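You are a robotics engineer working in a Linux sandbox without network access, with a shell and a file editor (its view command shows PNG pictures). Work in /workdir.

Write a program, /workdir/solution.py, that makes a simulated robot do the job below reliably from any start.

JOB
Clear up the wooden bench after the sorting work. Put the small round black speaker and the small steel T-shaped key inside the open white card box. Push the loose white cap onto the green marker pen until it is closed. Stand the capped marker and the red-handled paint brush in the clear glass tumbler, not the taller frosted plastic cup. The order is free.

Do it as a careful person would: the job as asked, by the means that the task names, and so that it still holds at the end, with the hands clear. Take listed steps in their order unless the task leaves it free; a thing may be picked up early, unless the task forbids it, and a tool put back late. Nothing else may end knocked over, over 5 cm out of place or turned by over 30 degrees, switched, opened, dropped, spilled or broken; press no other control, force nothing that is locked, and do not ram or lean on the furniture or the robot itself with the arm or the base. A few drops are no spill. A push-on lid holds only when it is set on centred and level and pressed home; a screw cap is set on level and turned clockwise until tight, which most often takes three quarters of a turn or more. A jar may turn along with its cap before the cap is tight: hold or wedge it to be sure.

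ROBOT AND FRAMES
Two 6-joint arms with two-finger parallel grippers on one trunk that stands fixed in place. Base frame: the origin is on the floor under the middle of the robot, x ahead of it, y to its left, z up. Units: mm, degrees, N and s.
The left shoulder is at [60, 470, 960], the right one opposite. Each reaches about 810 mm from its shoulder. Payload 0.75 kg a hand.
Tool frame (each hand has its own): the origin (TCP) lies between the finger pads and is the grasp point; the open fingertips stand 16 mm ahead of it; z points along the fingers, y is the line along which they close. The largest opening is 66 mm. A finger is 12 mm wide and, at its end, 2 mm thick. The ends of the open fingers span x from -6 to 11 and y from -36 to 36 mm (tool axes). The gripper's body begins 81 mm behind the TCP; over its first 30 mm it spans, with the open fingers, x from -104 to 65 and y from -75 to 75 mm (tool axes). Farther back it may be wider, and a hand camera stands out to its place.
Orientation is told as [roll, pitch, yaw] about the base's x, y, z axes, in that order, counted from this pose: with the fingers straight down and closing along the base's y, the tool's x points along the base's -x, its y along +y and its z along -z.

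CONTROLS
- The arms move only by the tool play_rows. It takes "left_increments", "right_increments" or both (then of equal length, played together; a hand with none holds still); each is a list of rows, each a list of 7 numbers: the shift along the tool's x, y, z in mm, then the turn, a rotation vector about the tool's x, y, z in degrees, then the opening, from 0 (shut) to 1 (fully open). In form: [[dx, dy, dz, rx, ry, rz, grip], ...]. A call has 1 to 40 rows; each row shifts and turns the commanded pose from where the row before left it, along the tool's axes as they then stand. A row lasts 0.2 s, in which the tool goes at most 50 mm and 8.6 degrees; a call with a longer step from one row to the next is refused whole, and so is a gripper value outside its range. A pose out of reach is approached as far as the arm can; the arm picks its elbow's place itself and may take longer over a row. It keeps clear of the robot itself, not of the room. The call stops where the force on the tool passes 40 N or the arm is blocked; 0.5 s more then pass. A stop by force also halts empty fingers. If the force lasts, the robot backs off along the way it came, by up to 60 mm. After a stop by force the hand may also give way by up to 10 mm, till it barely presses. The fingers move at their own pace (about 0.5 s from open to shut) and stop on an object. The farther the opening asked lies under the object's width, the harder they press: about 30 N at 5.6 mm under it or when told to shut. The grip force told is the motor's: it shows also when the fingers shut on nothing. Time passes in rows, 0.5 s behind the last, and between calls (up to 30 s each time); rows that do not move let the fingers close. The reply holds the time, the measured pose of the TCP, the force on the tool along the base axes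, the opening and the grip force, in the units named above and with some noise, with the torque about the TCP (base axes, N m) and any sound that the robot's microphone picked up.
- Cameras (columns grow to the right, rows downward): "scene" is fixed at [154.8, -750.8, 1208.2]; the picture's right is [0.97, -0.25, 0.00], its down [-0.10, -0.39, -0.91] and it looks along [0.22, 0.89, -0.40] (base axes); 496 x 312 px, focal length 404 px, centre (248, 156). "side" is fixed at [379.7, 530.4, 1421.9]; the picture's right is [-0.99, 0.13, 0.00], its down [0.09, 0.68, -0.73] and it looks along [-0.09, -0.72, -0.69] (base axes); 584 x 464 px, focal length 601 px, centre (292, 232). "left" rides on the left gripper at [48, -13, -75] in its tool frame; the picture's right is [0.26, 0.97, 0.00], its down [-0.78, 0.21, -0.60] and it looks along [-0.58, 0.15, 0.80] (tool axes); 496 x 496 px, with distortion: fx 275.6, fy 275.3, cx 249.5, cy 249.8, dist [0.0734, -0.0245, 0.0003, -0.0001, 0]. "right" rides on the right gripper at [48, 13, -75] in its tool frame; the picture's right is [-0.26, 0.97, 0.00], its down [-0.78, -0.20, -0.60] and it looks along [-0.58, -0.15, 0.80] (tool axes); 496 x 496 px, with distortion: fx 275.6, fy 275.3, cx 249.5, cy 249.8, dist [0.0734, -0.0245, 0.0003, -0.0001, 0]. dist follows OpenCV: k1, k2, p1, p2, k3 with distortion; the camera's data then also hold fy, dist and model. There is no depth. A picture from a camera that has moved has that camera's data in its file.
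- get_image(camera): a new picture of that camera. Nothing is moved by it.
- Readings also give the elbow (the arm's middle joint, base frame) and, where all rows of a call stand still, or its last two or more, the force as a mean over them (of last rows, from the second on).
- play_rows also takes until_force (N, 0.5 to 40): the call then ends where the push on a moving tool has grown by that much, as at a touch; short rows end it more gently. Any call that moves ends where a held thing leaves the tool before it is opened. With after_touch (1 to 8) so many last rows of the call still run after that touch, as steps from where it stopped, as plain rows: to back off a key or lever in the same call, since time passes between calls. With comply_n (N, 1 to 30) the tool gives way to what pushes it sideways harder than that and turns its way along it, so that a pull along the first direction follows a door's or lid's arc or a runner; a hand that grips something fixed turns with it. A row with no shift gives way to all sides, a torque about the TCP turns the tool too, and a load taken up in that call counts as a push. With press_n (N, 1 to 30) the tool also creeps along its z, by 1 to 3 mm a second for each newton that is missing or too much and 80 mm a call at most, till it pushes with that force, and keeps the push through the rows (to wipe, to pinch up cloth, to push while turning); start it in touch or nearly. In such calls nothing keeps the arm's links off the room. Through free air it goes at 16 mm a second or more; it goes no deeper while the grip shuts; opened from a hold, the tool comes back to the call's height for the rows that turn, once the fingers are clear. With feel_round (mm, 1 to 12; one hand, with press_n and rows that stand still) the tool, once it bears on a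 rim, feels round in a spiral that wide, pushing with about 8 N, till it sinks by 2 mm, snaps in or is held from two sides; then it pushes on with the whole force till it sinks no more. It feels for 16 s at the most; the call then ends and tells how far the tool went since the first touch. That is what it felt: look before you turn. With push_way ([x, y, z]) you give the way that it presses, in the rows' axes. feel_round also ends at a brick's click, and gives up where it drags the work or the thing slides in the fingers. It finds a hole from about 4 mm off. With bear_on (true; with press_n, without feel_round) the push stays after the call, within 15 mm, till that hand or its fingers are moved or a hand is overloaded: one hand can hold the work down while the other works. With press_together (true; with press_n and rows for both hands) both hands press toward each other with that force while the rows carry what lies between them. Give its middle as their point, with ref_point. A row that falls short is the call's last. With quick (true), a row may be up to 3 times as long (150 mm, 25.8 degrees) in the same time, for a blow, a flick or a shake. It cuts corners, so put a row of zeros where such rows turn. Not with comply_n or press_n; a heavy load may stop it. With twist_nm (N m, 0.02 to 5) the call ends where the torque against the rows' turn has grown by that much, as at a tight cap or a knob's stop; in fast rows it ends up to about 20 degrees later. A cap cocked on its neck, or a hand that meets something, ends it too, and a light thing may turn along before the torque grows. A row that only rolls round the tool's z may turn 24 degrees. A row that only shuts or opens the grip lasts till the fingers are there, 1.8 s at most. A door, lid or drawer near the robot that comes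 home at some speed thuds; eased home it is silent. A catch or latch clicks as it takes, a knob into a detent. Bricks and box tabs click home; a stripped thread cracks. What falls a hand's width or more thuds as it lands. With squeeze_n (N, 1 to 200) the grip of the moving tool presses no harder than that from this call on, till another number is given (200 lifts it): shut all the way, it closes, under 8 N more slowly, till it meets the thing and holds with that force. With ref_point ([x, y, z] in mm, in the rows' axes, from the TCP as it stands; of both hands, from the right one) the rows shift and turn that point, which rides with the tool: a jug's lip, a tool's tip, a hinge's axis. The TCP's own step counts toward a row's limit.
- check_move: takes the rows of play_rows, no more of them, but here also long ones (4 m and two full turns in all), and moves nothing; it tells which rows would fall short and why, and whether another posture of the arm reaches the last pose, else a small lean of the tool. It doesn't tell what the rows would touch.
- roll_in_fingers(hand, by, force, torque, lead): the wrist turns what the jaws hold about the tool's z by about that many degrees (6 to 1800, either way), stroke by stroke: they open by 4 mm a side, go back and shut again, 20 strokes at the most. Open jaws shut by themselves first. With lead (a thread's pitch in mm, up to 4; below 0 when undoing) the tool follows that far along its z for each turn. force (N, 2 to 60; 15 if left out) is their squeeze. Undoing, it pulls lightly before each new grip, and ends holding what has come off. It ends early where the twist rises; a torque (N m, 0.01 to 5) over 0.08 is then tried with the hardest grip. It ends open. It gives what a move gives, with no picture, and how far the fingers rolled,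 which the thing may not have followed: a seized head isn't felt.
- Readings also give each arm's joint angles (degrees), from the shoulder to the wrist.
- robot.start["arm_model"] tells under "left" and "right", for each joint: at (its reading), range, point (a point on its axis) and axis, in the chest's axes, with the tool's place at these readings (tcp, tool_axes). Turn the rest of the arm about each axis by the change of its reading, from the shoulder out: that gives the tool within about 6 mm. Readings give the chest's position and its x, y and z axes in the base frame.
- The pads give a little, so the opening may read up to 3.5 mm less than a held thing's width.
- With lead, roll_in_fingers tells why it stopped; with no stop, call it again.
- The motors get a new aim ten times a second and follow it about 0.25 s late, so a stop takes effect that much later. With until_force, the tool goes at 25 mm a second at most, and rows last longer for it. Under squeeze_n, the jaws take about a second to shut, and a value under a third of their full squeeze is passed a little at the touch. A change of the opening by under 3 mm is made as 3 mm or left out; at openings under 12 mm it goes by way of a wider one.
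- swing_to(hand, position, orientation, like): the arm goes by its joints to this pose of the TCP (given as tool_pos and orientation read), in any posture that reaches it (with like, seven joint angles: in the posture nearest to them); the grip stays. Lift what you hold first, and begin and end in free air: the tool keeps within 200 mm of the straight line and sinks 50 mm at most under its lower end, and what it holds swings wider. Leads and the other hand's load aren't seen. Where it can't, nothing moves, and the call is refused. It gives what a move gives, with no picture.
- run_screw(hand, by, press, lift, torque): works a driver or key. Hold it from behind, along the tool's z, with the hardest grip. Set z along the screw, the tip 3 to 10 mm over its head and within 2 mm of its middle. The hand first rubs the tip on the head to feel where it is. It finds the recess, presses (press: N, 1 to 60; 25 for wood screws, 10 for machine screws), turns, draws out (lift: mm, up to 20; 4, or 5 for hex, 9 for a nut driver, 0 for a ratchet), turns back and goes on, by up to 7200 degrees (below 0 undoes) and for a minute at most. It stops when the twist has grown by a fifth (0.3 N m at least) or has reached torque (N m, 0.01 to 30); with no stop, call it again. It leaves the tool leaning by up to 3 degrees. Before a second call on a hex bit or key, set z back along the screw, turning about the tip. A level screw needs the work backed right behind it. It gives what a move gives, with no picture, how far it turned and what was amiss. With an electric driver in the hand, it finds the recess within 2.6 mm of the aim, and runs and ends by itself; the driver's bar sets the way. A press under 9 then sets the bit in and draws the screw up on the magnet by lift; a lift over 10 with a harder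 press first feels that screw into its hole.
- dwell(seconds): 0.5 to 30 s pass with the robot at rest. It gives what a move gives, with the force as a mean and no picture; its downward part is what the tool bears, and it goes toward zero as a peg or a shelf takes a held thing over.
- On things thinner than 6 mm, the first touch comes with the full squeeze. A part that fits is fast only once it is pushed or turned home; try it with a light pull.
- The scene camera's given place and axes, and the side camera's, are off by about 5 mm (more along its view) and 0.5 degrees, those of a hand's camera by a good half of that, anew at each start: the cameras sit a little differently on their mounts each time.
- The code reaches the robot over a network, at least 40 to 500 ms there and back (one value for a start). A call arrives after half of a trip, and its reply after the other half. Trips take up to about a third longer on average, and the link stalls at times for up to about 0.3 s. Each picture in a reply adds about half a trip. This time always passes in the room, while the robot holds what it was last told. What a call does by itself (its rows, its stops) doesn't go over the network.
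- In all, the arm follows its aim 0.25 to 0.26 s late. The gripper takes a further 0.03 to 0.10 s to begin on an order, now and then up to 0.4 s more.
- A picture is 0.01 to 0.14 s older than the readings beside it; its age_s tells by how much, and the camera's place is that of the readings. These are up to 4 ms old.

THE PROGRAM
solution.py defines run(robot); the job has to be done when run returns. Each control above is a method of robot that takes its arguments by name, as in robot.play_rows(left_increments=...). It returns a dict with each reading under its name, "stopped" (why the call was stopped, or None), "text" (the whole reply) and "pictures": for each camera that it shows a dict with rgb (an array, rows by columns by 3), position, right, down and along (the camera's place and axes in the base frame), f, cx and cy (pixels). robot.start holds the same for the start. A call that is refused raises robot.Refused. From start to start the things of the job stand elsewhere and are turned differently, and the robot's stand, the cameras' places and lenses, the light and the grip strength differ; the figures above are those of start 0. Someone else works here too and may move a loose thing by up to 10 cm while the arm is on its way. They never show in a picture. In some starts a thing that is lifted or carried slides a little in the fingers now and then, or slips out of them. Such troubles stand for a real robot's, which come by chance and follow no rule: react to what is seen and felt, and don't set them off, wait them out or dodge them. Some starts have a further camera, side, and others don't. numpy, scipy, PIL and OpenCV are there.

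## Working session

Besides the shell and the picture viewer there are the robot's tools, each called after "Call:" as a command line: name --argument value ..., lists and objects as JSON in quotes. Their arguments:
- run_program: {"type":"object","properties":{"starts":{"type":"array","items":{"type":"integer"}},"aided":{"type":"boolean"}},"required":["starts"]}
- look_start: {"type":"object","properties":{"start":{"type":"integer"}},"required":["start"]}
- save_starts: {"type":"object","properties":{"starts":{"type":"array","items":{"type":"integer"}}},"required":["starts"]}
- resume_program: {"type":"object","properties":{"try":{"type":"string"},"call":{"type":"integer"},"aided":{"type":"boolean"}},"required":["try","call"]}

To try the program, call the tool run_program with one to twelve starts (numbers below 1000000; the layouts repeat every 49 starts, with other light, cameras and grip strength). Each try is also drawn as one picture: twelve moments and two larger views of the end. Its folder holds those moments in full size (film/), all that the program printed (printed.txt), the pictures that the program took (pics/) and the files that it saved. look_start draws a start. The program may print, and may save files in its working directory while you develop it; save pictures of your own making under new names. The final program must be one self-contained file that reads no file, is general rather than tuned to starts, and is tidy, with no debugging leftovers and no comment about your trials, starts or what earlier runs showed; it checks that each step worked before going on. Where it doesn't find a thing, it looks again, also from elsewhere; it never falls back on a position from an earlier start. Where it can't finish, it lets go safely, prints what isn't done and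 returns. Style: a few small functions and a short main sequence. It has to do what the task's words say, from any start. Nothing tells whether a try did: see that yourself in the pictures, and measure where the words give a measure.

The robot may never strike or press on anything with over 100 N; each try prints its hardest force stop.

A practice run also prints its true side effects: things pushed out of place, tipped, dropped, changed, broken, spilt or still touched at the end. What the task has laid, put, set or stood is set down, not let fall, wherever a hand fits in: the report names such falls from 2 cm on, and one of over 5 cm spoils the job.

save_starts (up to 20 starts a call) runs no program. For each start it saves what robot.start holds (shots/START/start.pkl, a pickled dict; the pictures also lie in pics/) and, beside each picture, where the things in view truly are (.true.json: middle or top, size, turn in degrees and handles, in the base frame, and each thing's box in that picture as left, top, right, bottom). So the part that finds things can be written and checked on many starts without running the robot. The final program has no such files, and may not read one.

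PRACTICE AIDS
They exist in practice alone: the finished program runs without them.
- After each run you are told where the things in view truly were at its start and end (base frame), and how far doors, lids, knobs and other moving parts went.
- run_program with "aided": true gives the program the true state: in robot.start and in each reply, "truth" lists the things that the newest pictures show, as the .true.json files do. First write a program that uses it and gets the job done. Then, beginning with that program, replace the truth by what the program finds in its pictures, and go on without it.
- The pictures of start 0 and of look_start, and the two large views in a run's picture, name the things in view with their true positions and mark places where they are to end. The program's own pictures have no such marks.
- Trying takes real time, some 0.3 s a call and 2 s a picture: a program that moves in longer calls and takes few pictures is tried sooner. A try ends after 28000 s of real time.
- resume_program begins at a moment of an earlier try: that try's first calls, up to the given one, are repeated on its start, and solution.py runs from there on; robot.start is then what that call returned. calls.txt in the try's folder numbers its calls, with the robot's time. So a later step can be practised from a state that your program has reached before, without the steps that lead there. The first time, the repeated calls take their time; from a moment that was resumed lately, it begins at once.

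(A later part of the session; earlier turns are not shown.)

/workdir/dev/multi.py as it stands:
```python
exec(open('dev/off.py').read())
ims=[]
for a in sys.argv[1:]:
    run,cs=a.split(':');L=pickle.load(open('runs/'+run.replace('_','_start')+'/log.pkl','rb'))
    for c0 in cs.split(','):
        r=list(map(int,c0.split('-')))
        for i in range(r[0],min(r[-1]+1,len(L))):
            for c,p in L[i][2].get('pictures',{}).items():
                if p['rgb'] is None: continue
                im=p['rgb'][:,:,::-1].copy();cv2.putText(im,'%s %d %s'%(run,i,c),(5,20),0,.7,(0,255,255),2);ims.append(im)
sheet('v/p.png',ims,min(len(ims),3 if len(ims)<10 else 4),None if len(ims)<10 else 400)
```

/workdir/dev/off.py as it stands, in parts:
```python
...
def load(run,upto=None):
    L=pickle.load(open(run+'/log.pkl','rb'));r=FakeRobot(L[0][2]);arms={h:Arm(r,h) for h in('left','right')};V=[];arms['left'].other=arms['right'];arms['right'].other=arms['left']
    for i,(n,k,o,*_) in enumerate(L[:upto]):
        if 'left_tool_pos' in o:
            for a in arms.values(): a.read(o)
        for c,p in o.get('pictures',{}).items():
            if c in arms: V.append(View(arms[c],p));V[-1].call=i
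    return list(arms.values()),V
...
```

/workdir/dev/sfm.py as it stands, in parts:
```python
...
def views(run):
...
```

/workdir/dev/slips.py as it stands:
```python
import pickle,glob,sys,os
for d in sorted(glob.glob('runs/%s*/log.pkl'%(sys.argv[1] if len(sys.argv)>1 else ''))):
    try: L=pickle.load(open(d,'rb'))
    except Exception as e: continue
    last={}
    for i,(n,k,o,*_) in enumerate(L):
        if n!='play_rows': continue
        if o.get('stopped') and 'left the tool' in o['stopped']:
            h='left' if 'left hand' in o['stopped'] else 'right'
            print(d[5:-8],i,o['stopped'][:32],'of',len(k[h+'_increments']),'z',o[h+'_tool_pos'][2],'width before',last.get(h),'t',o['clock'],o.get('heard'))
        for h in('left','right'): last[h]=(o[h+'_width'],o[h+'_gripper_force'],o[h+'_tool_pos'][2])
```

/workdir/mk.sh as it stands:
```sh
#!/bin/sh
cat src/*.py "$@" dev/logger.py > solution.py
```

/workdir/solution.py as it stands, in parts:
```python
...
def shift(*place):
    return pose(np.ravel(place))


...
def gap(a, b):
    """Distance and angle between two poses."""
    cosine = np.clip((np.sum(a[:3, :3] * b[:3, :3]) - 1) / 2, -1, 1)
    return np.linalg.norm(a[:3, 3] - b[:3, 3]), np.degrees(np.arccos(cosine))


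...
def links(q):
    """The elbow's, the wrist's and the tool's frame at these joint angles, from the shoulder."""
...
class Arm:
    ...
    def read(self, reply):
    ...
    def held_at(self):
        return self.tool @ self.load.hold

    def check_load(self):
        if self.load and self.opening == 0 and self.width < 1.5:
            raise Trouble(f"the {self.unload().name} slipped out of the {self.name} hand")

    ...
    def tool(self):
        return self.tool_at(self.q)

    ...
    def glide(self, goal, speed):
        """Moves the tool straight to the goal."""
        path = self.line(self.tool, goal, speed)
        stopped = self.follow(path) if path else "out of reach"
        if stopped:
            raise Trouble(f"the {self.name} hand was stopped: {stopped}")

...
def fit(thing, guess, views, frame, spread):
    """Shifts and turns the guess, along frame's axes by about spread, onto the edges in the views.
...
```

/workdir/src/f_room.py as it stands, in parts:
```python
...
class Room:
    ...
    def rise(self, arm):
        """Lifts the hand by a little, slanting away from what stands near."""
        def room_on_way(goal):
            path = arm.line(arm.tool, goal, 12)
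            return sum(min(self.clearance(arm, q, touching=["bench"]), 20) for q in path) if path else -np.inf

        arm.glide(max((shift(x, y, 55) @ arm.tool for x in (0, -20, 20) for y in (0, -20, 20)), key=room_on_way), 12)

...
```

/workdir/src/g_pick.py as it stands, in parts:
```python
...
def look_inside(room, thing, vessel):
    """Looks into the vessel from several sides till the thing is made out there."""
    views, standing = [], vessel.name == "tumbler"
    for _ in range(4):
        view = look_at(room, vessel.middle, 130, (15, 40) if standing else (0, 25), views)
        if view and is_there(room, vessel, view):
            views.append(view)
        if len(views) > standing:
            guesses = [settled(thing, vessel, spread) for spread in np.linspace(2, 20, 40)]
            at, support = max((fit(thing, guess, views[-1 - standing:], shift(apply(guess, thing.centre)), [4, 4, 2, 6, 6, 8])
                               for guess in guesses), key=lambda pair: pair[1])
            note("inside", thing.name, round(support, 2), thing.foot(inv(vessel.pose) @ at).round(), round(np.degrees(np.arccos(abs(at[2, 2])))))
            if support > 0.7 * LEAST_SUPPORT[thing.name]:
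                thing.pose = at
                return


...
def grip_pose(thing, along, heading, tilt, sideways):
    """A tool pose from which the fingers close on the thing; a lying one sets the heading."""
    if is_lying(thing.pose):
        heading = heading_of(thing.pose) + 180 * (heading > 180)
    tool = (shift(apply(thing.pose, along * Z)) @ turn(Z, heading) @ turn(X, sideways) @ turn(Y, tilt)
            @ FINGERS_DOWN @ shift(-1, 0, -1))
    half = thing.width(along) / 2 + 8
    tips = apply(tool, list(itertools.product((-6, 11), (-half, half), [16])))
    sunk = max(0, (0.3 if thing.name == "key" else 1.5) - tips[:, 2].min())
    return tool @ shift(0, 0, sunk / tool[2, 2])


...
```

View /workdir/v/p.png

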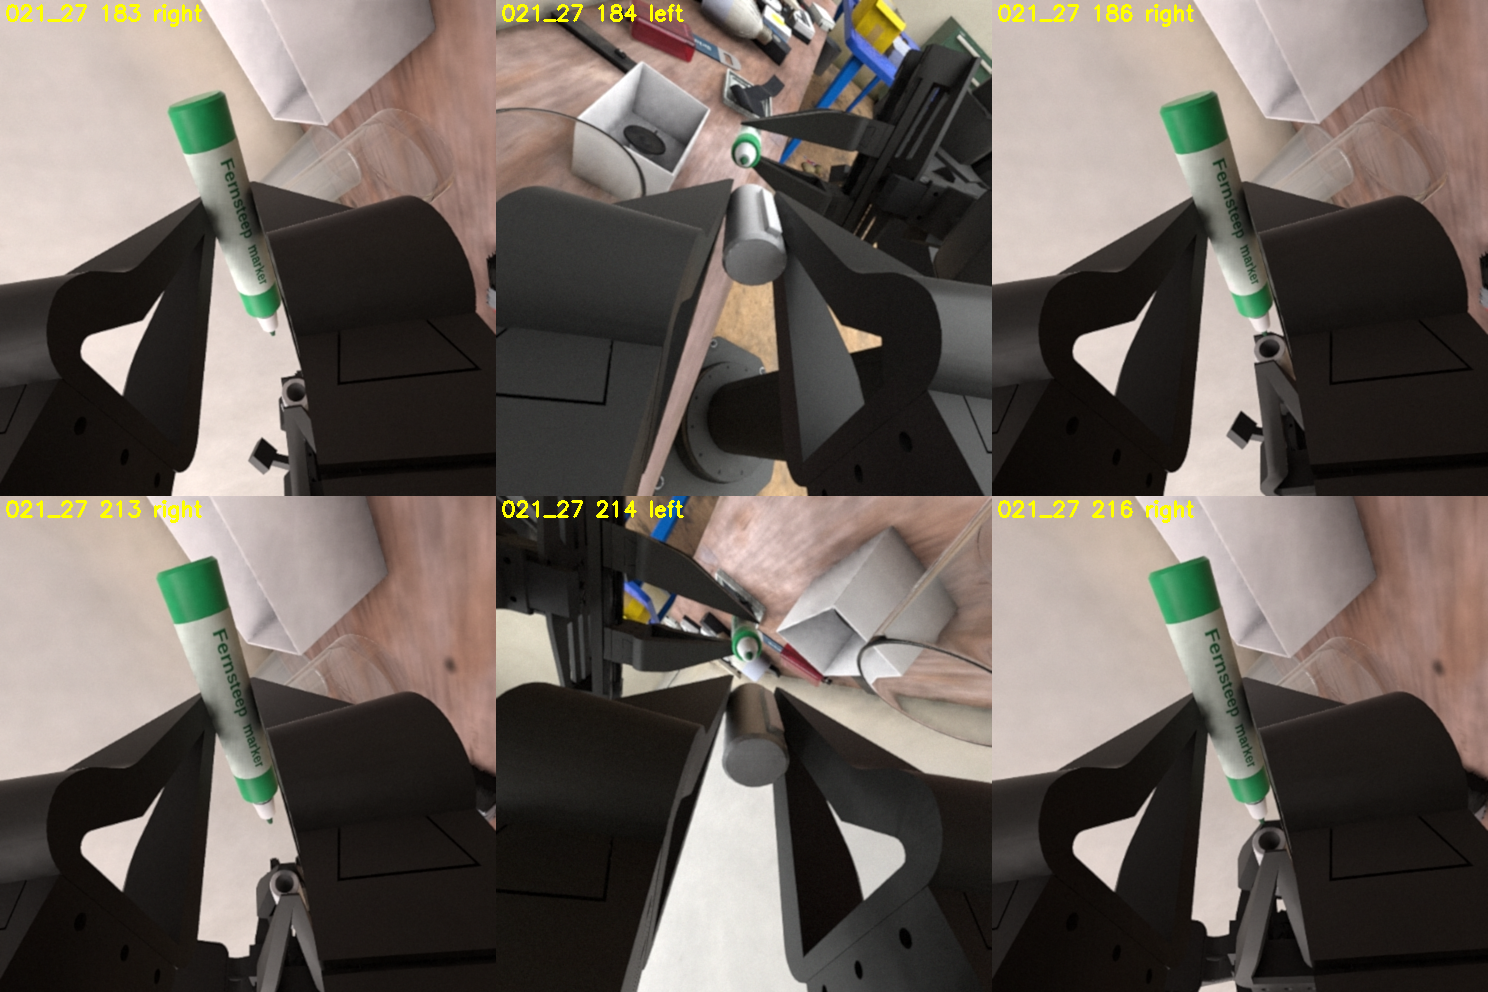

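```bash
cd /workdir; export OMP_NUM_THREADS=1; mkdir -p old/c6; cp src/*.py old/c6/
python3 - <<'E'
import re
def sub(f,a,b):
    s=open(f).read(); assert s.count(a)==1,(f,a,s.count(a)); open(f,'w').write(s.replace(a,b))
sub('src/g_pick.py','(0.3 if thing.name == "key" else 1.5)','(0.3 if thing.name == "key" else 2.5)')
sub('src/g_pick.py','(15, 40) if standing','(28, 48) if standing')
sub('src/g_pick.py','''                               for guess in guesses), key=lambda pair: pair[1])
''','''                               for guess in guesses), key=lambda pair: pair[1])
            for _ in range(8):
                at, support = max((at, support), fit(thing, at, views[-1 - standing:], at, [3, 3, 3, 4, 4, 15]), key=lambda pair: pair[1])
''')
sub('src/f_room.py','''        arm.glide(max((shift(x, y, 55) @ arm.tool for x in (0, -20, 20) for y in (0, -20, 20)), key=room_on_way), 12)''',
'''        across = (20, 0) if arm.tool[0, 3] < 60 else (0, 20, -20)
        arm.glide(max((shift(x, y, 55) @ arm.tool for x in across for y in (0, -20, 20)), key=room_on_way), 12)''')
E
cat > dev/inject.py <<'E'

_steer=steer
_inj={}
def steer(aims):
    for arm,stops in aims.items():
        if 'plan' not in _inj:
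            h=int(abs(arm.robot.start['left_tool_pos'][0])*10+abs(arm.robot.start['right_tool_pos'][1])*10)
            r=np.random.default_rng(h);_inj['plan']={n:int(r.integers(0,3)) for n in r.permutation(INJECT)[:NINJ]};_inj['r']=r
            print('inject plan',_inj['plan'])
        n=arm.load.name if arm.load else None
        if n in _inj['plan'] and len(aims)==1 and arm.opening==0 and len(stops)>6 and gap(links(stops[0])[2],links(stops[-1])[2])[0]>30:
            _inj['plan'][n]-=1
            if _inj['plan'][n]<0:
                del _inj['plan'][n];k=int(_inj['r'].integers(3,len(stops)-1))
                _steer({arm:stops[:k]});print('inject',n,arm.held_at[:3,3].round())
                for o in (min((arm.width+8)/66,1),0): arm.read(arm.robot.play_rows(**{arm.name+'_increments':[[0]*6+[o]]*5}))
                arm.check_load()
    return _steer(aims)
E
echo 'INJECT=["cap","marker","capped marker","speaker"];NINJ=2' > dev/inj_cfg.py; ./mk.sh dev/inj_cfg.py dev/inject.py; python3 -c "import ast;ast.parse(open('solution.py').read())"
```

```text
(no output)
```

Call:
run_program --starts '[34,35,36,37,38,39]'

```text
start 34: the program ran to its end; ended at 770 s after 250 calls; force stops 0; side effects: none; picture: runs/022_start34/film.png
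truly, at the start (base frame, mm): small black speaker middle [362.0, -202.0, 742.0], turned 23.0 degrees; white card insert top [549.0, -48.0, 736.0], turned 131.0 degrees; small steel t key middle [420.0, -117.0, 738.0], turned 87.0 degrees; green marker middle [345.0, -25.0, 743.0], turned 0.0 degrees; glass tumbler middle [500.0, 130.0, 780.0], turned -90.0 degrees; narrow red paint brush middle [412.0, 170.0, 741.0], turned 85.0 degrees; marker cap middle [345.0, 102.0, 752.0], turned -90.0 degrees; frosted plastic cup middle [588.0, 110.0, 797.0], turned -90.0 degrees; black three-way socket wrench middle [515.0, 285.0, 742.0], turned -90.0 degrees; white card insert middle [549.0, -48.0, 763.0], turned 131.0 degrees; pale grey light switch middle [427.0, -302.0, 740.0], turned -73.0 degrees; black webbing strap middle [416.0, -338.0, 743.0], its own corners [[414.0, -465.0, 735.0], [406.0, -305.0, 747.0], [387.0, -282.0, 741.0], [384.0, -458.0, 735.0]], 88% lying open
truly, at the end (base frame, mm): small black speaker middle [558.0, -33.0, 751.0], turned 114.0 degrees; white card insert top [550.0, -47.0, 736.0], turned 130.0 degrees; small steel t key middle [544.0, -39.0, 742.0], turned 40.0 degrees; green marker middle [480.0, 130.0, 799.0], turned 178.0 degrees; glass tumbler middle [500.0, 130.0, 780.0], turned -90.0 degrees; narrow red paint brush middle [501.0, 107.0, 818.0], turned -94.0 degrees; black webbing strap middle [416.0, -339.0, 743.0], its own corners [[414.0, -466.0, 735.0], [406.0, -306.0, 747.0], [387.0, -283.0, 741.0], [384.0, -458.0, 735.0]], 88% lying open; pale grey light switch middle [427.0, -302.0, 740.0], turned -73.0 degrees; black power adapter middle [451.0, -539.0, 749.0], turned 176.0 degrees; marker cap middle [472.0, 108.0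, 846.0], turned 72.0 degrees; big led bulb middle [520.0, -483.0, 765.0], turned -76.0 degrees; black three-way socket wrench middle [515.0, 285.0, 742.0], turned -90.0 degrees; blue plastic clip middle [474.0, -581.0, 744.0], turned -178.0 degrees; blue bottle opener middle [546.0, -343.0, 736.0], turned -150.0 degrees; red perfume bottle middle [571.0, -271.0, 749.0], turned 35.0 degrees; round yellow sticker middle [468.0, -644.0, 762.0], its own corners [[455.0, -635.0, 762.0], [459.0, -657.0, 762.0], [485.0, -652.0, 762.0], [481.0, -630.0, 762.0]], 100% lying open
truly, parts that move: perfume bottle sprayer slides from 0 (shut) to 2 (open) mm: -0 at the start, -0 to -0 on the way, -0 at the end
inject plan {np.str_('marker'): 1, np.str_('speaker'): 1}
inject speaker [ 196. -110.  160.]
102 TROUBLE the speaker slipped out of the right hand
inject marker [ 39. -61.  62.]
149 TROUBLE the marker slipped out of the right hand

start 35: the program ran to its end; ended at 830 s after 291 calls; force stops 0; side effects: none; picture: runs/022_start35/film.png
truly, at the start (base frame, mm): small black speaker middle [395.0, -235.0, 742.0], turned 132.0 degrees; white card insert top [488.0, -102.0, 736.0], turned 172.0 degrees; small steel t key middle [460.0, -235.0, 738.0], turned -103.0 degrees; green marker middle [345.0, -75.0, 743.0], turned 0.0 degrees; glass tumbler middle [488.0, 63.0, 780.0], turned -175.0 degrees; narrow red paint brush middle [398.0, 113.0, 741.0], turned -84.0 degrees; marker cap middle [345.0, 52.0, 752.0], turned -90.0 degrees; pale grey light switch middle [427.0, -352.0, 740.0], turned -73.0 degrees; white card insert middle [488.0, -102.0, 763.0], turned 172.0 degrees; black webbing strap middle [416.0, -388.0, 743.0], its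 own corners [[414.0, -516.0, 735.0], [406.0, -355.0, 747.0], [387.0, -332.0, 741.0], [384.0, -509.0, 735.0]], 88% lying open; black trim bar middle [570.0, -220.0, 741.0], turned 0.0 degrees; red perfume bottle middle [571.0, -321.0, 749.0], turned 35.0 degrees; frosted plastic cup middle [588.0, 60.0, 797.0], turned -90.0 degrees; perfume bottle sprayer middle [612.0, -292.0, 749.0], slid to -0.0 (shut 0.0, open 2.0); blue bottle opener middle [545.0, -393.0, 736.0], turned -150.0 degrees; black three-way socket wrench middle [515.0, 235.0, 742.0], turned -90.0 degrees
truly, at the end (base frame, mm): small black speaker middle [495.0, -94.0, 748.0], turned -43.0 degrees; white card insert top [488.0, -102.0, 736.0], turned 172.0 degrees; small steel t key middle [485.0, -100.0, 742.0], turned 172.0 degrees; green marker middle [366.0, -83.0, 743.0], turned 2.0 degrees; glass tumbler middle [488.0, 63.0, 780.0], turned -175.0 degrees; narrow red paint brush middle [466.0, 59.0, 818.0], turned -173.0 degrees; black webbing strap middle [416.0, -388.0, 743.0], its own corners [[414.0, -516.0, 735.0], [406.0, -355.0, 747.0], [387.0, -332.0, 741.0], [384.0, -509.0, 735.0]], 88% lying open; pale grey light switch middle [427.0, -352.0, 740.0], turned -73.0 degrees; black power adapter middle [451.0, -589.0, 749.0], turned 176.0 degrees; black three-way socket wrench middle [515.0, 235.0, 742.0], turned -90.0 degrees; big led bulb middle [520.0, -533.0, 765.0], turned -76.0 degrees; blue bottle opener middle [545.0, -393.0, 736.0], turned -150.0 degrees; red perfume bottle middle [571.0, -321.0, 749.0], turned 35.0 degrees; blue plastic clip middle [473.0, -631.0, 744.0], turned -178.0 degrees
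truly, parts that move: perfume bottle sprayer slides from 0 (shut) to 2 (open) mm: -0 at the start, -0 to -0 on the way, -0 at the end
inject plan {np.str_('speaker'): 1, np.str_('cap'): 1}
inject speaker [ 121. -246.   73.]
100 TROUBLE the speaker slipped out of the right hand
inject cap [ 8. 26. 82.]
190 TROUBLE the cap slipped out of the left hand
201 TROUBLE no way to take the cap
201 TROUBLE no way to take the cap
228 TROUBLE no way to take the cap
228 TROUBLE no way to take the cap
228 TROUBLE no way to take the cap
255 TROUBLE no way to take the cap
255 TROUBLE no way to take the cap
255 TROUBLE no way to take the cap
Not done: cap on the marker
Not done: marker in the tumbler

start 36: the program ran to its end; ended at 666 s after 239 calls; force stops 0; side effects: none; picture: runs/022_start36/film.png
truly, at the start (base frame, mm): small black speaker middle [379.0, -171.0, 742.0], turned -38.0 degrees; small steel t key middle [447.0, -245.0, 738.0], turned 148.0 degrees; green marker middle [345.0, -75.0, 743.0], turned 0.0 degrees; glass tumbler middle [500.0, 80.0, 780.0], turned -90.0 degrees; narrow red paint brush middle [425.0, 119.0, 741.0], turned 110.0 degrees; marker cap middle [345.0, 52.0, 752.0], turned -90.0 degrees; frosted plastic cup middle [588.0, 60.0, 797.0], turned -90.0 degrees; black three-way socket wrench middle [515.0, 235.0, 742.0], turned -90.0 degrees; pale grey light switch middle [427.0, -352.0, 740.0], turned -73.0 degrees; white card insert middle [500.0, -114.0, 763.0], turned 84.0 degrees; black webbing strap middle [416.0, -388.0, 743.0], its own corners [[414.0, -516.0, 735.0], [406.0, -355.0, 747.0], [387.0, -332.0, 741.0], [384.0, -509.0, 735.0]], 88% lying open; red perfume bottle middle [571.0, -321.0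, 749.0], turned 35.0 degrees; black trim bar middle [570.0, -220.0, 741.0], turned 0.0 degrees; blue bottle opener middle [545.0, -393.0, 736.0], turned -150.0 degrees; perfume bottle sprayer middle [612.0, -292.0, 749.0], slid to -0.0 (shut 0.0, open 2.0)
truly, at the end (base frame, mm): small black speaker middle [491.0, -110.0, 746.0], turned 1.0 degrees; white card insert top [500.0, -114.0, 736.0], turned 84.0 degrees; small steel t key middle [505.0, -117.0, 742.0], turned -106.0 degrees; green marker middle [512.0, 94.0, 800.0], turned 44.0 degrees; glass tumbler middle [500.0, 80.0, 780.0], turned -90.0 degrees; narrow red paint brush middle [480.0, 78.0, 818.0], turned 170.0 degrees; black webbing strap middle [416.0, -388.0, 743.0], its own corners [[414.0, -516.0, 735.0], [406.0, -355.0, 747.0], [387.0, -332.0, 741.0], [384.0, -509.0, 735.0]], 88% lying open; pale grey light switch middle [427.0, -352.0, 740.0], turned -73.0 degrees; black power adapter middle [451.0, -589.0, 749.0], turned 176.0 degrees; big led bulb middle [520.0, -533.0, 765.0], turned -76.0 degrees; black three-way socket wrench middle [515.0, 235.0, 742.0], turned -90.0 degrees; blue bottle opener middle [545.0, -393.0, 736.0], turned -150.0 degrees; marker cap middle [512.0, 93.0, 853.0], turned 102.0 degrees; red perfume bottle middle [571.0, -321.0, 749.0], turned 35.0 degrees; blue plastic clip middle [473.0, -631.0, 744.0], turned -178.0 degrees
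truly, parts that move: perfume bottle sprayer slides from 0 (shut) to 2 (open) mm: -0 at the start, -0 to -0 on the way, -0 at the end
inject plan {np.str_('cap'): 2, np.str_('speaker'): 0}
76 TROUBLE the key slipped out of the right hand
95 TROUBLE the key slipped out of the right hand
inject speaker [  45. -179.   11.]
inject cap [ 83.  43. 142.]
146 TROUBLE the cap slipped out of the left hand

start 37: the program ran to its end; ended at 573 s after 225 calls; force stops 0; side effects: none; picture: runs/022_start37/film.png
truly, at the start (base frame, mm): small black speaker middle [443.0, -209.0, 742.0], turned 105.0 degrees; small steel t key middle [406.0, -65.0, 738.0], turned 145.0 degrees; green marker middle [345.0, -25.0, 743.0], turned 0.0 degrees; glass tumbler middle [500.0, 130.0, 780.0], turned -90.0 degrees; narrow red paint brush middle [425.0, 169.0, 741.0], turned 110.0 degrees; marker cap middle [345.0, 102.0, 752.0], turned -90.0 degrees; pale grey light switch middle [427.0, -302.0, 740.0], turned -73.0 degrees; frosted plastic cup middle [588.0, 110.0, 797.0], turned -90.0 degrees; black webbing strap middle [416.0, -338.0, 743.0], its own corners [[414.0, -466.0, 735.0], [406.0, -305.0, 747.0], [387.0, -282.0, 741.0], [384.0, -459.0, 735.0]], 88% lying open; white card insert middle [529.0, -56.0, 763.0], turned 174.0 degrees; red perfume bottle middle [571.0, -271.0, 749.0], turned 35.0 degrees; black trim bar middle [570.0, -170.0, 741.0], turned 0.0 degrees; black three-way socket wrench middle [515.0, 285.0, 742.0], turned -90.0 degrees; blue bottle opener middle [545.0, -343.0, 736.0], turned -150.0 degrees; perfume bottle sprayer middle [612.0, -242.0, 749.0], slid to -0.0 (shut 0.0, open 2.0); big led bulb middle [520.0, -483.0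, 765.0], turned -76.0 degrees
truly, at the end (base frame, mm): small black speaker middle [515.0, -76.0, 752.0], turned 126.0 degrees; white card insert top [529.0, -58.0, 736.0], turned 174.0 degrees; small steel t key middle [521.0, -47.0, 742.0], turned 170.0 degrees; green marker middle [502.0, 151.0, 801.0], turned 112.0 degrees; glass tumbler middle [500.0, 130.0, 780.0], turned -90.0 degrees; narrow red paint brush middle [480.0, 120.0, 818.0], turned -156.0 degrees; black webbing strap middle [416.0, -339.0, 743.0], its own corners [[414.0, -466.0, 735.0], [406.0, -306.0, 747.0], [386.0, -283.0, 741.0], [384.0, -459.0, 735.0]], 88% lying open; pale grey light switch middle [427.0, -302.0, 740.0], turned -73.0 degrees; marker cap middle [501.0, 154.0, 853.0], turned -99.0 degrees; black power adapter middle [451.0, -539.0, 749.0], turned 176.0 degrees; black three-way socket wrench middle [515.0, 285.0, 742.0], turned -90.0 degrees; big led bulb middle [520.0, -483.0, 765.0], turned -76.0 degrees; blue plastic clip middle [473.0, -581.0, 744.0], turned -178.0 degrees; blue bottle opener middle [545.0, -343.0, 736.0], turned -150.0 degrees; red perfume bottle middle [571.0, -271.0, 749.0], turned 35.0 degrees; round yellow sticker middle [468.0, -644.0, 762.0], its own corners [[455.0, -635.0, 762.0], [459.0, -657.0, 762.0], [485.0, -652.0, 762.0], [480.0, -630.0, 762.0]], 100% lying open
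truly, parts that move: perfume bottle sprayer slides from 0 (shut) to 2 (open) mm: -0 at the start, -0 to -0 on the way, -0 at the end
inject plan {np.str_('speaker'): 1, np.str_('cap'): 1}
inject speaker [173. -81.  87.]
99 TROUBLE the speaker slipped out of the right hand
inject cap [ 5. 77. 58.]
125 TROUBLE the cap slipped out of the left hand

start 38: the program ran to its end; ended at 710 s after 210 calls; force stops 0; side effects: none; picture: runs/022_start38/film.png
truly, at the start (base frame, mm): small black speaker middle [373.0, -213.0, 742.0], turned 179.0 degrees; small steel t key middle [435.0, -35.0, 738.0], turned -120.0 degrees; green marker middle [345.0, -25.0, 743.0], turned 0.0 degrees; glass tumbler middle [500.0, 130.0, 780.0], turned -90.0 degrees; narrow red paint brush middle [425.0, 170.0, 741.0], turned 110.0 degrees; marker cap middle [345.0, 102.0, 752.0], turned -90.0 degrees; pale grey light switch middle [427.0, -302.0, 740.0], turned -73.0 degrees; black webbing strap middle [416.0, -338.0, 743.0], its own corners [[414.0, -465.0, 735.0], [406.0, -305.0, 747.0], [387.0, -282.0, 741.0], [384.0, -458.0, 735.0]], 88% lying open; frosted plastic cup middle [588.0, 110.0, 797.0], turned -90.0 degrees; black trim bar middle [570.0, -170.0, 741.0], turned 0.0 degrees; white card insert middle [570.0, -11.0, 763.0], turned 91.0 degrees; red perfume bottle middle [571.0, -271.0, 749.0], turned 35.0 degrees; black three-way socket wrench middle [515.0, 285.0, 742.0], turned -90.0 degrees; perfume bottle sprayer middle [612.0, -242.0, 749.0], slid to -0.0 (shut 0.0, open 2.0); blue bottle opener middle [546.0, -343.0, 736.0], turned -150.0 degrees
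truly, at the end (base frame, mm): small black speaker middle [582.0, 18.0, 746.0], turned 81.0 degrees; white card insert top [568.0, -11.0, 736.0], turned 91.0 degrees; small steel t key middle [577.0, -33.0, 742.0], turned 79.0 degrees; green marker middle [501.0, 109.0, 799.0], turned 85.0 degrees; glass tumbler middle [500.0, 130.0, 780.0], turned -90.0 degrees; narrow red paint brush middle [507.0, 152.0, 819.0], turned 89.0 degrees; black webbing strap middle [416.0, -338.0, 743.0], its own corners [[414.0, -465.0, 735.0], [406.0, -305.0, 747.0], [387.0, -282.0, 741.0], [384.0, -458.0, 735.0]], 88% lying open; pale grey light switch middle [427.0, -302.0, 740.0], turned -73.0 degrees; black power adapter middle [451.0, -539.0, 749.0], turned 176.0 degrees; black three-way socket wrench middle [515.0, 285.0, 742.0], turned -90.0 degrees; big led bulb middle [520.0, -483.0, 765.0], turned -76.0 degrees; blue plastic clip middle [474.0, -581.0, 744.0], turned -178.0 degrees; marker cap middle [522.0, 102.0, 846.0], turned 67.0 degrees; blue bottle opener middle [546.0, -343.0, 736.0], turned -150.0 degrees; round yellow sticker middle [468.0, -644.0, 762.0], its own corners [[455.0, -635.0, 762.0], [459.0, -657.0, 762.0], [485.0, -652.0, 762.0], [481.0, -630.0, 762.0]], 100% lying open; red perfume bottle middle [571.0, -271.0, 749.0], turned 35.0 degrees
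truly, parts that move: perfume bottle sprayer slides from 0 (shut) to 2 (open) mm: -0 at the start, -0 to -0 on the way, -0 at the end
inject plan {np.str_('capped marker'): 0, np.str_('speaker'): 0}
inject speaker [  46. -218.   27.]
98 TROUBLE the speaker slipped out of the right hand
inject capped marker [151. 137. 168.]
178 TROUBLE the capped marker slipped out of the left hand

start 39: the program ran to its end; ended at 1424 s after 572 calls; force stops 0; side effects: none; picture: runs/022_start39/film.png
truly, at the start (base frame, mm): small black speaker middle [455.0, -129.0, 742.0], turned -125.0 degrees; white card insert top [514.0, -19.0, 736.0], turned -31.0 degrees; small steel t key middle [495.0, -209.0, 738.0], turned 152.0 degrees; green marker middle [395.0, -25.0, 743.0], turned 0.0 degrees; glass tumbler middle [550.0, 130.0, 780.0], turned -90.0 degrees; narrow red paint brush middle [419.0, 251.0, 741.0], turned -108.0 degrees; marker cap middle [395.0, 102.0, 752.0], turned -90.0 degrees; pale grey light switch middle [477.0, -302.0, 740.0], turned -73.0 degrees; white card insert middle [514.0, -19.0, 763.0], turned -31.0 degrees; black webbing strap middle [466.0, -338.0, 743.0], its own corners [[464.0, -465.0, 735.0], [456.0, -305.0, 747.0], [437.0, -282.0, 741.0], [434.0, -458.0, 735.0]], 88% lying open; frosted plastic cup middle [638.0, 110.0, 797.0], turned -90.0 degrees; black three-way socket wrench middle [565.0, 285.0, 742.0], turned -90.0 degrees; black trim bar middle [620.0, -170.0, 741.0], turned 0.0 degrees; red perfume bottle middle [621.0, -271.0, 749.0], turned 35.0 degrees
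truly, at the end (base frame, mm): small black speaker middle [529.0, -15.0, 753.0], turned -119.0 degrees; white card insert top [515.0, -17.0, 736.0], turned -31.0 degrees; small steel t key middle [510.0, 8.0, 742.0], turned -35.0 degrees; green marker middle [419.0, -51.0, 743.0], turned -3.0 degrees; glass tumbler middle [550.0, 130.0, 780.0], turned -90.0 degrees; narrow red paint brush middle [529.0, 125.0, 818.0], turned -167.0 degrees; black webbing strap middle [466.0, -338.0, 743.0], its own corners [[464.0, -465.0, 735.0], [456.0, -305.0, 747.0], [437.0, -282.0, 741.0], [434.0, -458.0, 735.0]], 88% lying open; pale grey light switch middle [477.0, -302.0, 740.0], turned -73.0 degrees; black power adapter middle [501.0, -539.0, 749.0], turned 176.0 degrees; black three-way socket wrench middle [565.0, 285.0, 742.0], turned -90.0 degrees; big led bulb middle [570.0, -483.0, 765.0], turned -76.0 degrees; blue plastic clip middle [524.0, -581.0, 744.0], turned -178.0 degrees
truly, parts that move: perfume bottle sprayer slides from 0 (shut) to 2 (open) mm: -0 at the start, -0 to -0 on the way, -0 at the end
inject plan {np.str_('speaker'): 1, np.str_('capped marker'): 2}
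inject speaker [ 92. -82. 107.]
99 TROUBLE the speaker slipped out of the right hand
179 TROUBLE the cap did not snap home
210 TROUBLE the cap did not snap home
237 TROUBLE the cap did not snap home
322 TROUBLE the cap did not snap home
352 TROUBLE the cap did not snap home
385 TROUBLE the cap did not snap home
472 TROUBLE the cap did not snap home
495 TROUBLE the cap did not snap home
529 TROUBLE the cap did not snap home
Not done: cap on the marker
Not done: marker in the tumbler
```

```bash
cd /workdir; grep " press " runs/022_start39/notes.txt | cut -c1-260; for s in 34 35 36 37 38 39; do echo $s $(grep "inside" runs/022_start$s/notes.txt | cut -d' ' -f3- | sed 's/  */ /g' | tr '\n' ';'); done; for s in 34 36 37 38; do grep " press " runs/022_start$s/notes.txt | awk '{n=0; for(i=1;i<=NF;i++) if($i ~ /\//){n=i}; print $n, $(NF-2)}'; done; awk '$1>=186 && $1<=230' runs/022_start35/notes.txt | cut -c1-120 | head -12; awk '$1>=72 && $1<=100' runs/022_start36/notes.txt | grep -v "take the\|put the" | cut -c1-80 | tr '\n' ';'
```

```text
177 press  10.0/12.3/9/12/ 12.5/12.5/15/14/ 15.0/13.1/17/16/ 17.5/15.6/16/15/ 20.0/19.5/20/22/ [ 0.7  1.2 19.5] 22.2 15.7 15.7
208 press  10.0/12.0/14/8/ 12.5/12.0/17/10/ 15.0/12.1/18/13/ 17.5/13.7/18/13/ 20.0/16.6/20/19/ 22.5/18.2/21/18/ [-1.4 -1.2 18.2] 21.6 15.7 15.7
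235 press  10.0/11.9/8/8/ 12.5/12.0/9/12/ 15.0/11.9/11/14/ 17.5/11.9/14/17/ 20.0/12.0/18/14/ 22.5/12.8/20/22/ 25.0/14.0/23/21/ 27.5/16.2/23/25/ 30.0/18.0/28/24/ 32.5/25.0/28/30/ [-2.4 -1.4 25. ] 21.8 15.7 15.7
320 press  10.0/11.1/9/12/ 12.5/11.1/14/13/ 15.0/11.7/19/15/ 17.5/13.2/20/19/ 20.0/16.3/20/18/ 22.5/22.6/21/24/ [-0.1 -1.2 22.6] 21.8 15.7 16.5
350 press  10.0/14.0/21/21/ 12.5/17.2/16/21/ 15.0/18.1/25/20/ [ 1.9 -0.5 18.1] 21.8 15.7 16.2
383 press  10.0/7.3/14/12/ 12.5/7.4/17/14/ 15.0/7.6/17/22/ 17.5/9.0/22/21/ 20.0/9.1/22/21/ 22.5/10.2/23/20/ 25.0/14.3/26/22/ 27.5/14.6/28/19/ 30.0/16.4/29/21/ 32.5/17.5/33/21/ 35.0/18.7/36/22/S [ 0.6  0.6 18.7] 22.2 15.7 15.7
470 press  10.0/11.5/15/8/ 12.5/12.0/16/11/ 15.0/12.2/12/13/ 17.5/12.5/16/15/ 20.0/18.3/16/20/ [ 0.8 -0.8 18.3] 21.9 15.7 18.0
493 press  10.0/12.9/7/7/ 12.5/13.1/7/10/ 15.0/12.8/18/12/ 17.5/13.3/15/18/ 20.0/14.8/20/17/ 22.5/22.4/18/20/ [-2.9  0.7 22.4] 22.0 15.7 16.2
34 key 0.63 [17. -5. -3.] 85;speaker 0.32 [-22. 40. 1.] 2;speaker 0.44 [-6. 12. 3.] 2;speaker 0.48 [-11. 42. -2.] 10;speaker 0.51 [-4. 10. -5.] 20;speaker 1.0 [ 6. -15. 4.] 13;capped marker 0.9 [-9. 8. 13.] 13;brush 0.4 [ 8. -1. 14.] 10;
35 key 0.69 [-2. 1. 0.] 90;speaker 0.96 [ -8. -14. 1.] 11;brush 0.86 [17. 6. 14.] 35;
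36 key 0.81 [ 1. -9. 1.] 90;speaker 0.98 [ 3. 10. 6.] 4;capped marker 0.97 [ 8. -0. 13.] 16;brush 0.61 [ 20. -10. 14.] 35;
37 key 0.72 [ 12. -14. -2.] 82;speaker 0.79 [16. 22. 9.] 26;capped marker 0.93 [ 3. 12. 12.] 12;brush 0.33 [ 0. 4. 28.] 48;brush 0.59 [ 18. -11. 27.] 40;
38 key 0.67 [-16. -5. -6.] 79;speaker 1.0 [ 30. -15. 3.] 3;capped marker 0.88 [-11. -3. 12.] 25;brush 0.64 [ 8. -19. 14.] 34;
39 key 0.67 [ 13. -19. -7.] 79;speaker 0.33 [ 2. 34. -0.] 1;speaker 0.49 [ -6. 46. -10.] 16;speaker 0.35 [ 3. 32. 0.] 3;speaker 0.21 [ 2. 31. 0.] 2;speaker 1.0 [-14. -10. 9.] 1;brush 0.45 [16. 2. 19.] 30;
15.0/12.3/17/12/snap 33.2
20.0/11.9/27/20/snap 33.5
22.5/14.7/19/16/snap 33.4
17.5/12.9/26/14/snap 30.3
186 load cap 0.95 [2.4 0.5] 2
186 bring the hands together [ 78. -14. 119.  90.  69.  26.  14.] 7.9
190 TROUBLE the cap slipped out of the left hand
201 id cap [0.22]
201 TROUBLE no way to take the cap
201 TROUBLE no way to take the cap
203 put the marker in the bench [  3. -20.  -1.  91.  -0.  -1.] 2.7
206 put [0.3 0.3 1.5]
207 put [-0.1  0.2 -0.7]
208 put [-0.4 -0.7  0.1]
220 id marker [0.44, 0.22]
220 take the marker [-14.  67.  -0.  -0.] 0.1
72 at [0.4 0.2 0.1];73 width 4.9 5.2;75 load key 0.7 [2.1 5.2] 30;76 TROUBLE the key slipped out of the right hand;86 id key [0.29];88 look key 0.92 [1.5 4.2];91 at [ 0.5 -0.5  0.2];92 width 4.9 5.2;94 load key 0.68 [1.7 5.7] 30;95 TROUBLE the key slipped out of the right hand;97 look box 1.0 [0.5 0.1];97 inside key 0.81 [ 1. -9.  1.] 90;99 look speaker 1.0 [0.3 0.3];
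```

```bash
cd /workdir; export OMP_NUM_THREADS=1; python3 dev/slips.py 022_start36; python3 dev/multi.py 022_35:191-201
```

```text
022_start36 76 stopped in row 7 (right hand): t of 21 z 821.9 width before (4.9, 32.8, 800.5) t 254.3 None
022_start36 95 stopped in row 31 (right hand):  of 34 z 833.7 width before (4.9, 32.9, 800.2) t 298.3 None
```

```bash
cd /workdir; for r in runs/019* runs/02*; do echo -n "$(grep "take the cap \[" $r/notes.txt | head -1 | cut -d[ -f2 | cut -d] -f1 | awk '{printf "%d/%d", $3,$4}')@$(grep "bring the hands" $r/notes.txt | tail -1 | cut -d[ -f2 | awk '{printf "%d", $5}') "; done; echo; python3 -c "
import cv2;i=cv2.imread('v/p.png');cv2.imwrite('v/p.png',cv2.resize(i,None,fx=.7,fy=.7,interpolation=cv2.INTER_AREA))"
```

```text
0/0@31 0/0@60 0/0@64 0/0@66 0/0@78 0/0@60 0/0@46 0/0@69 0/0@62 0/0@62 0/0@57 0/0@60 0/0@55 0/0@66 0/0@70 0/0@65 0/0@64 0/0@60 0/0@79 0/0@69 0/0@65 0/0@69 0/0@43 0/0@31 0/0@55 0/0@75 
```

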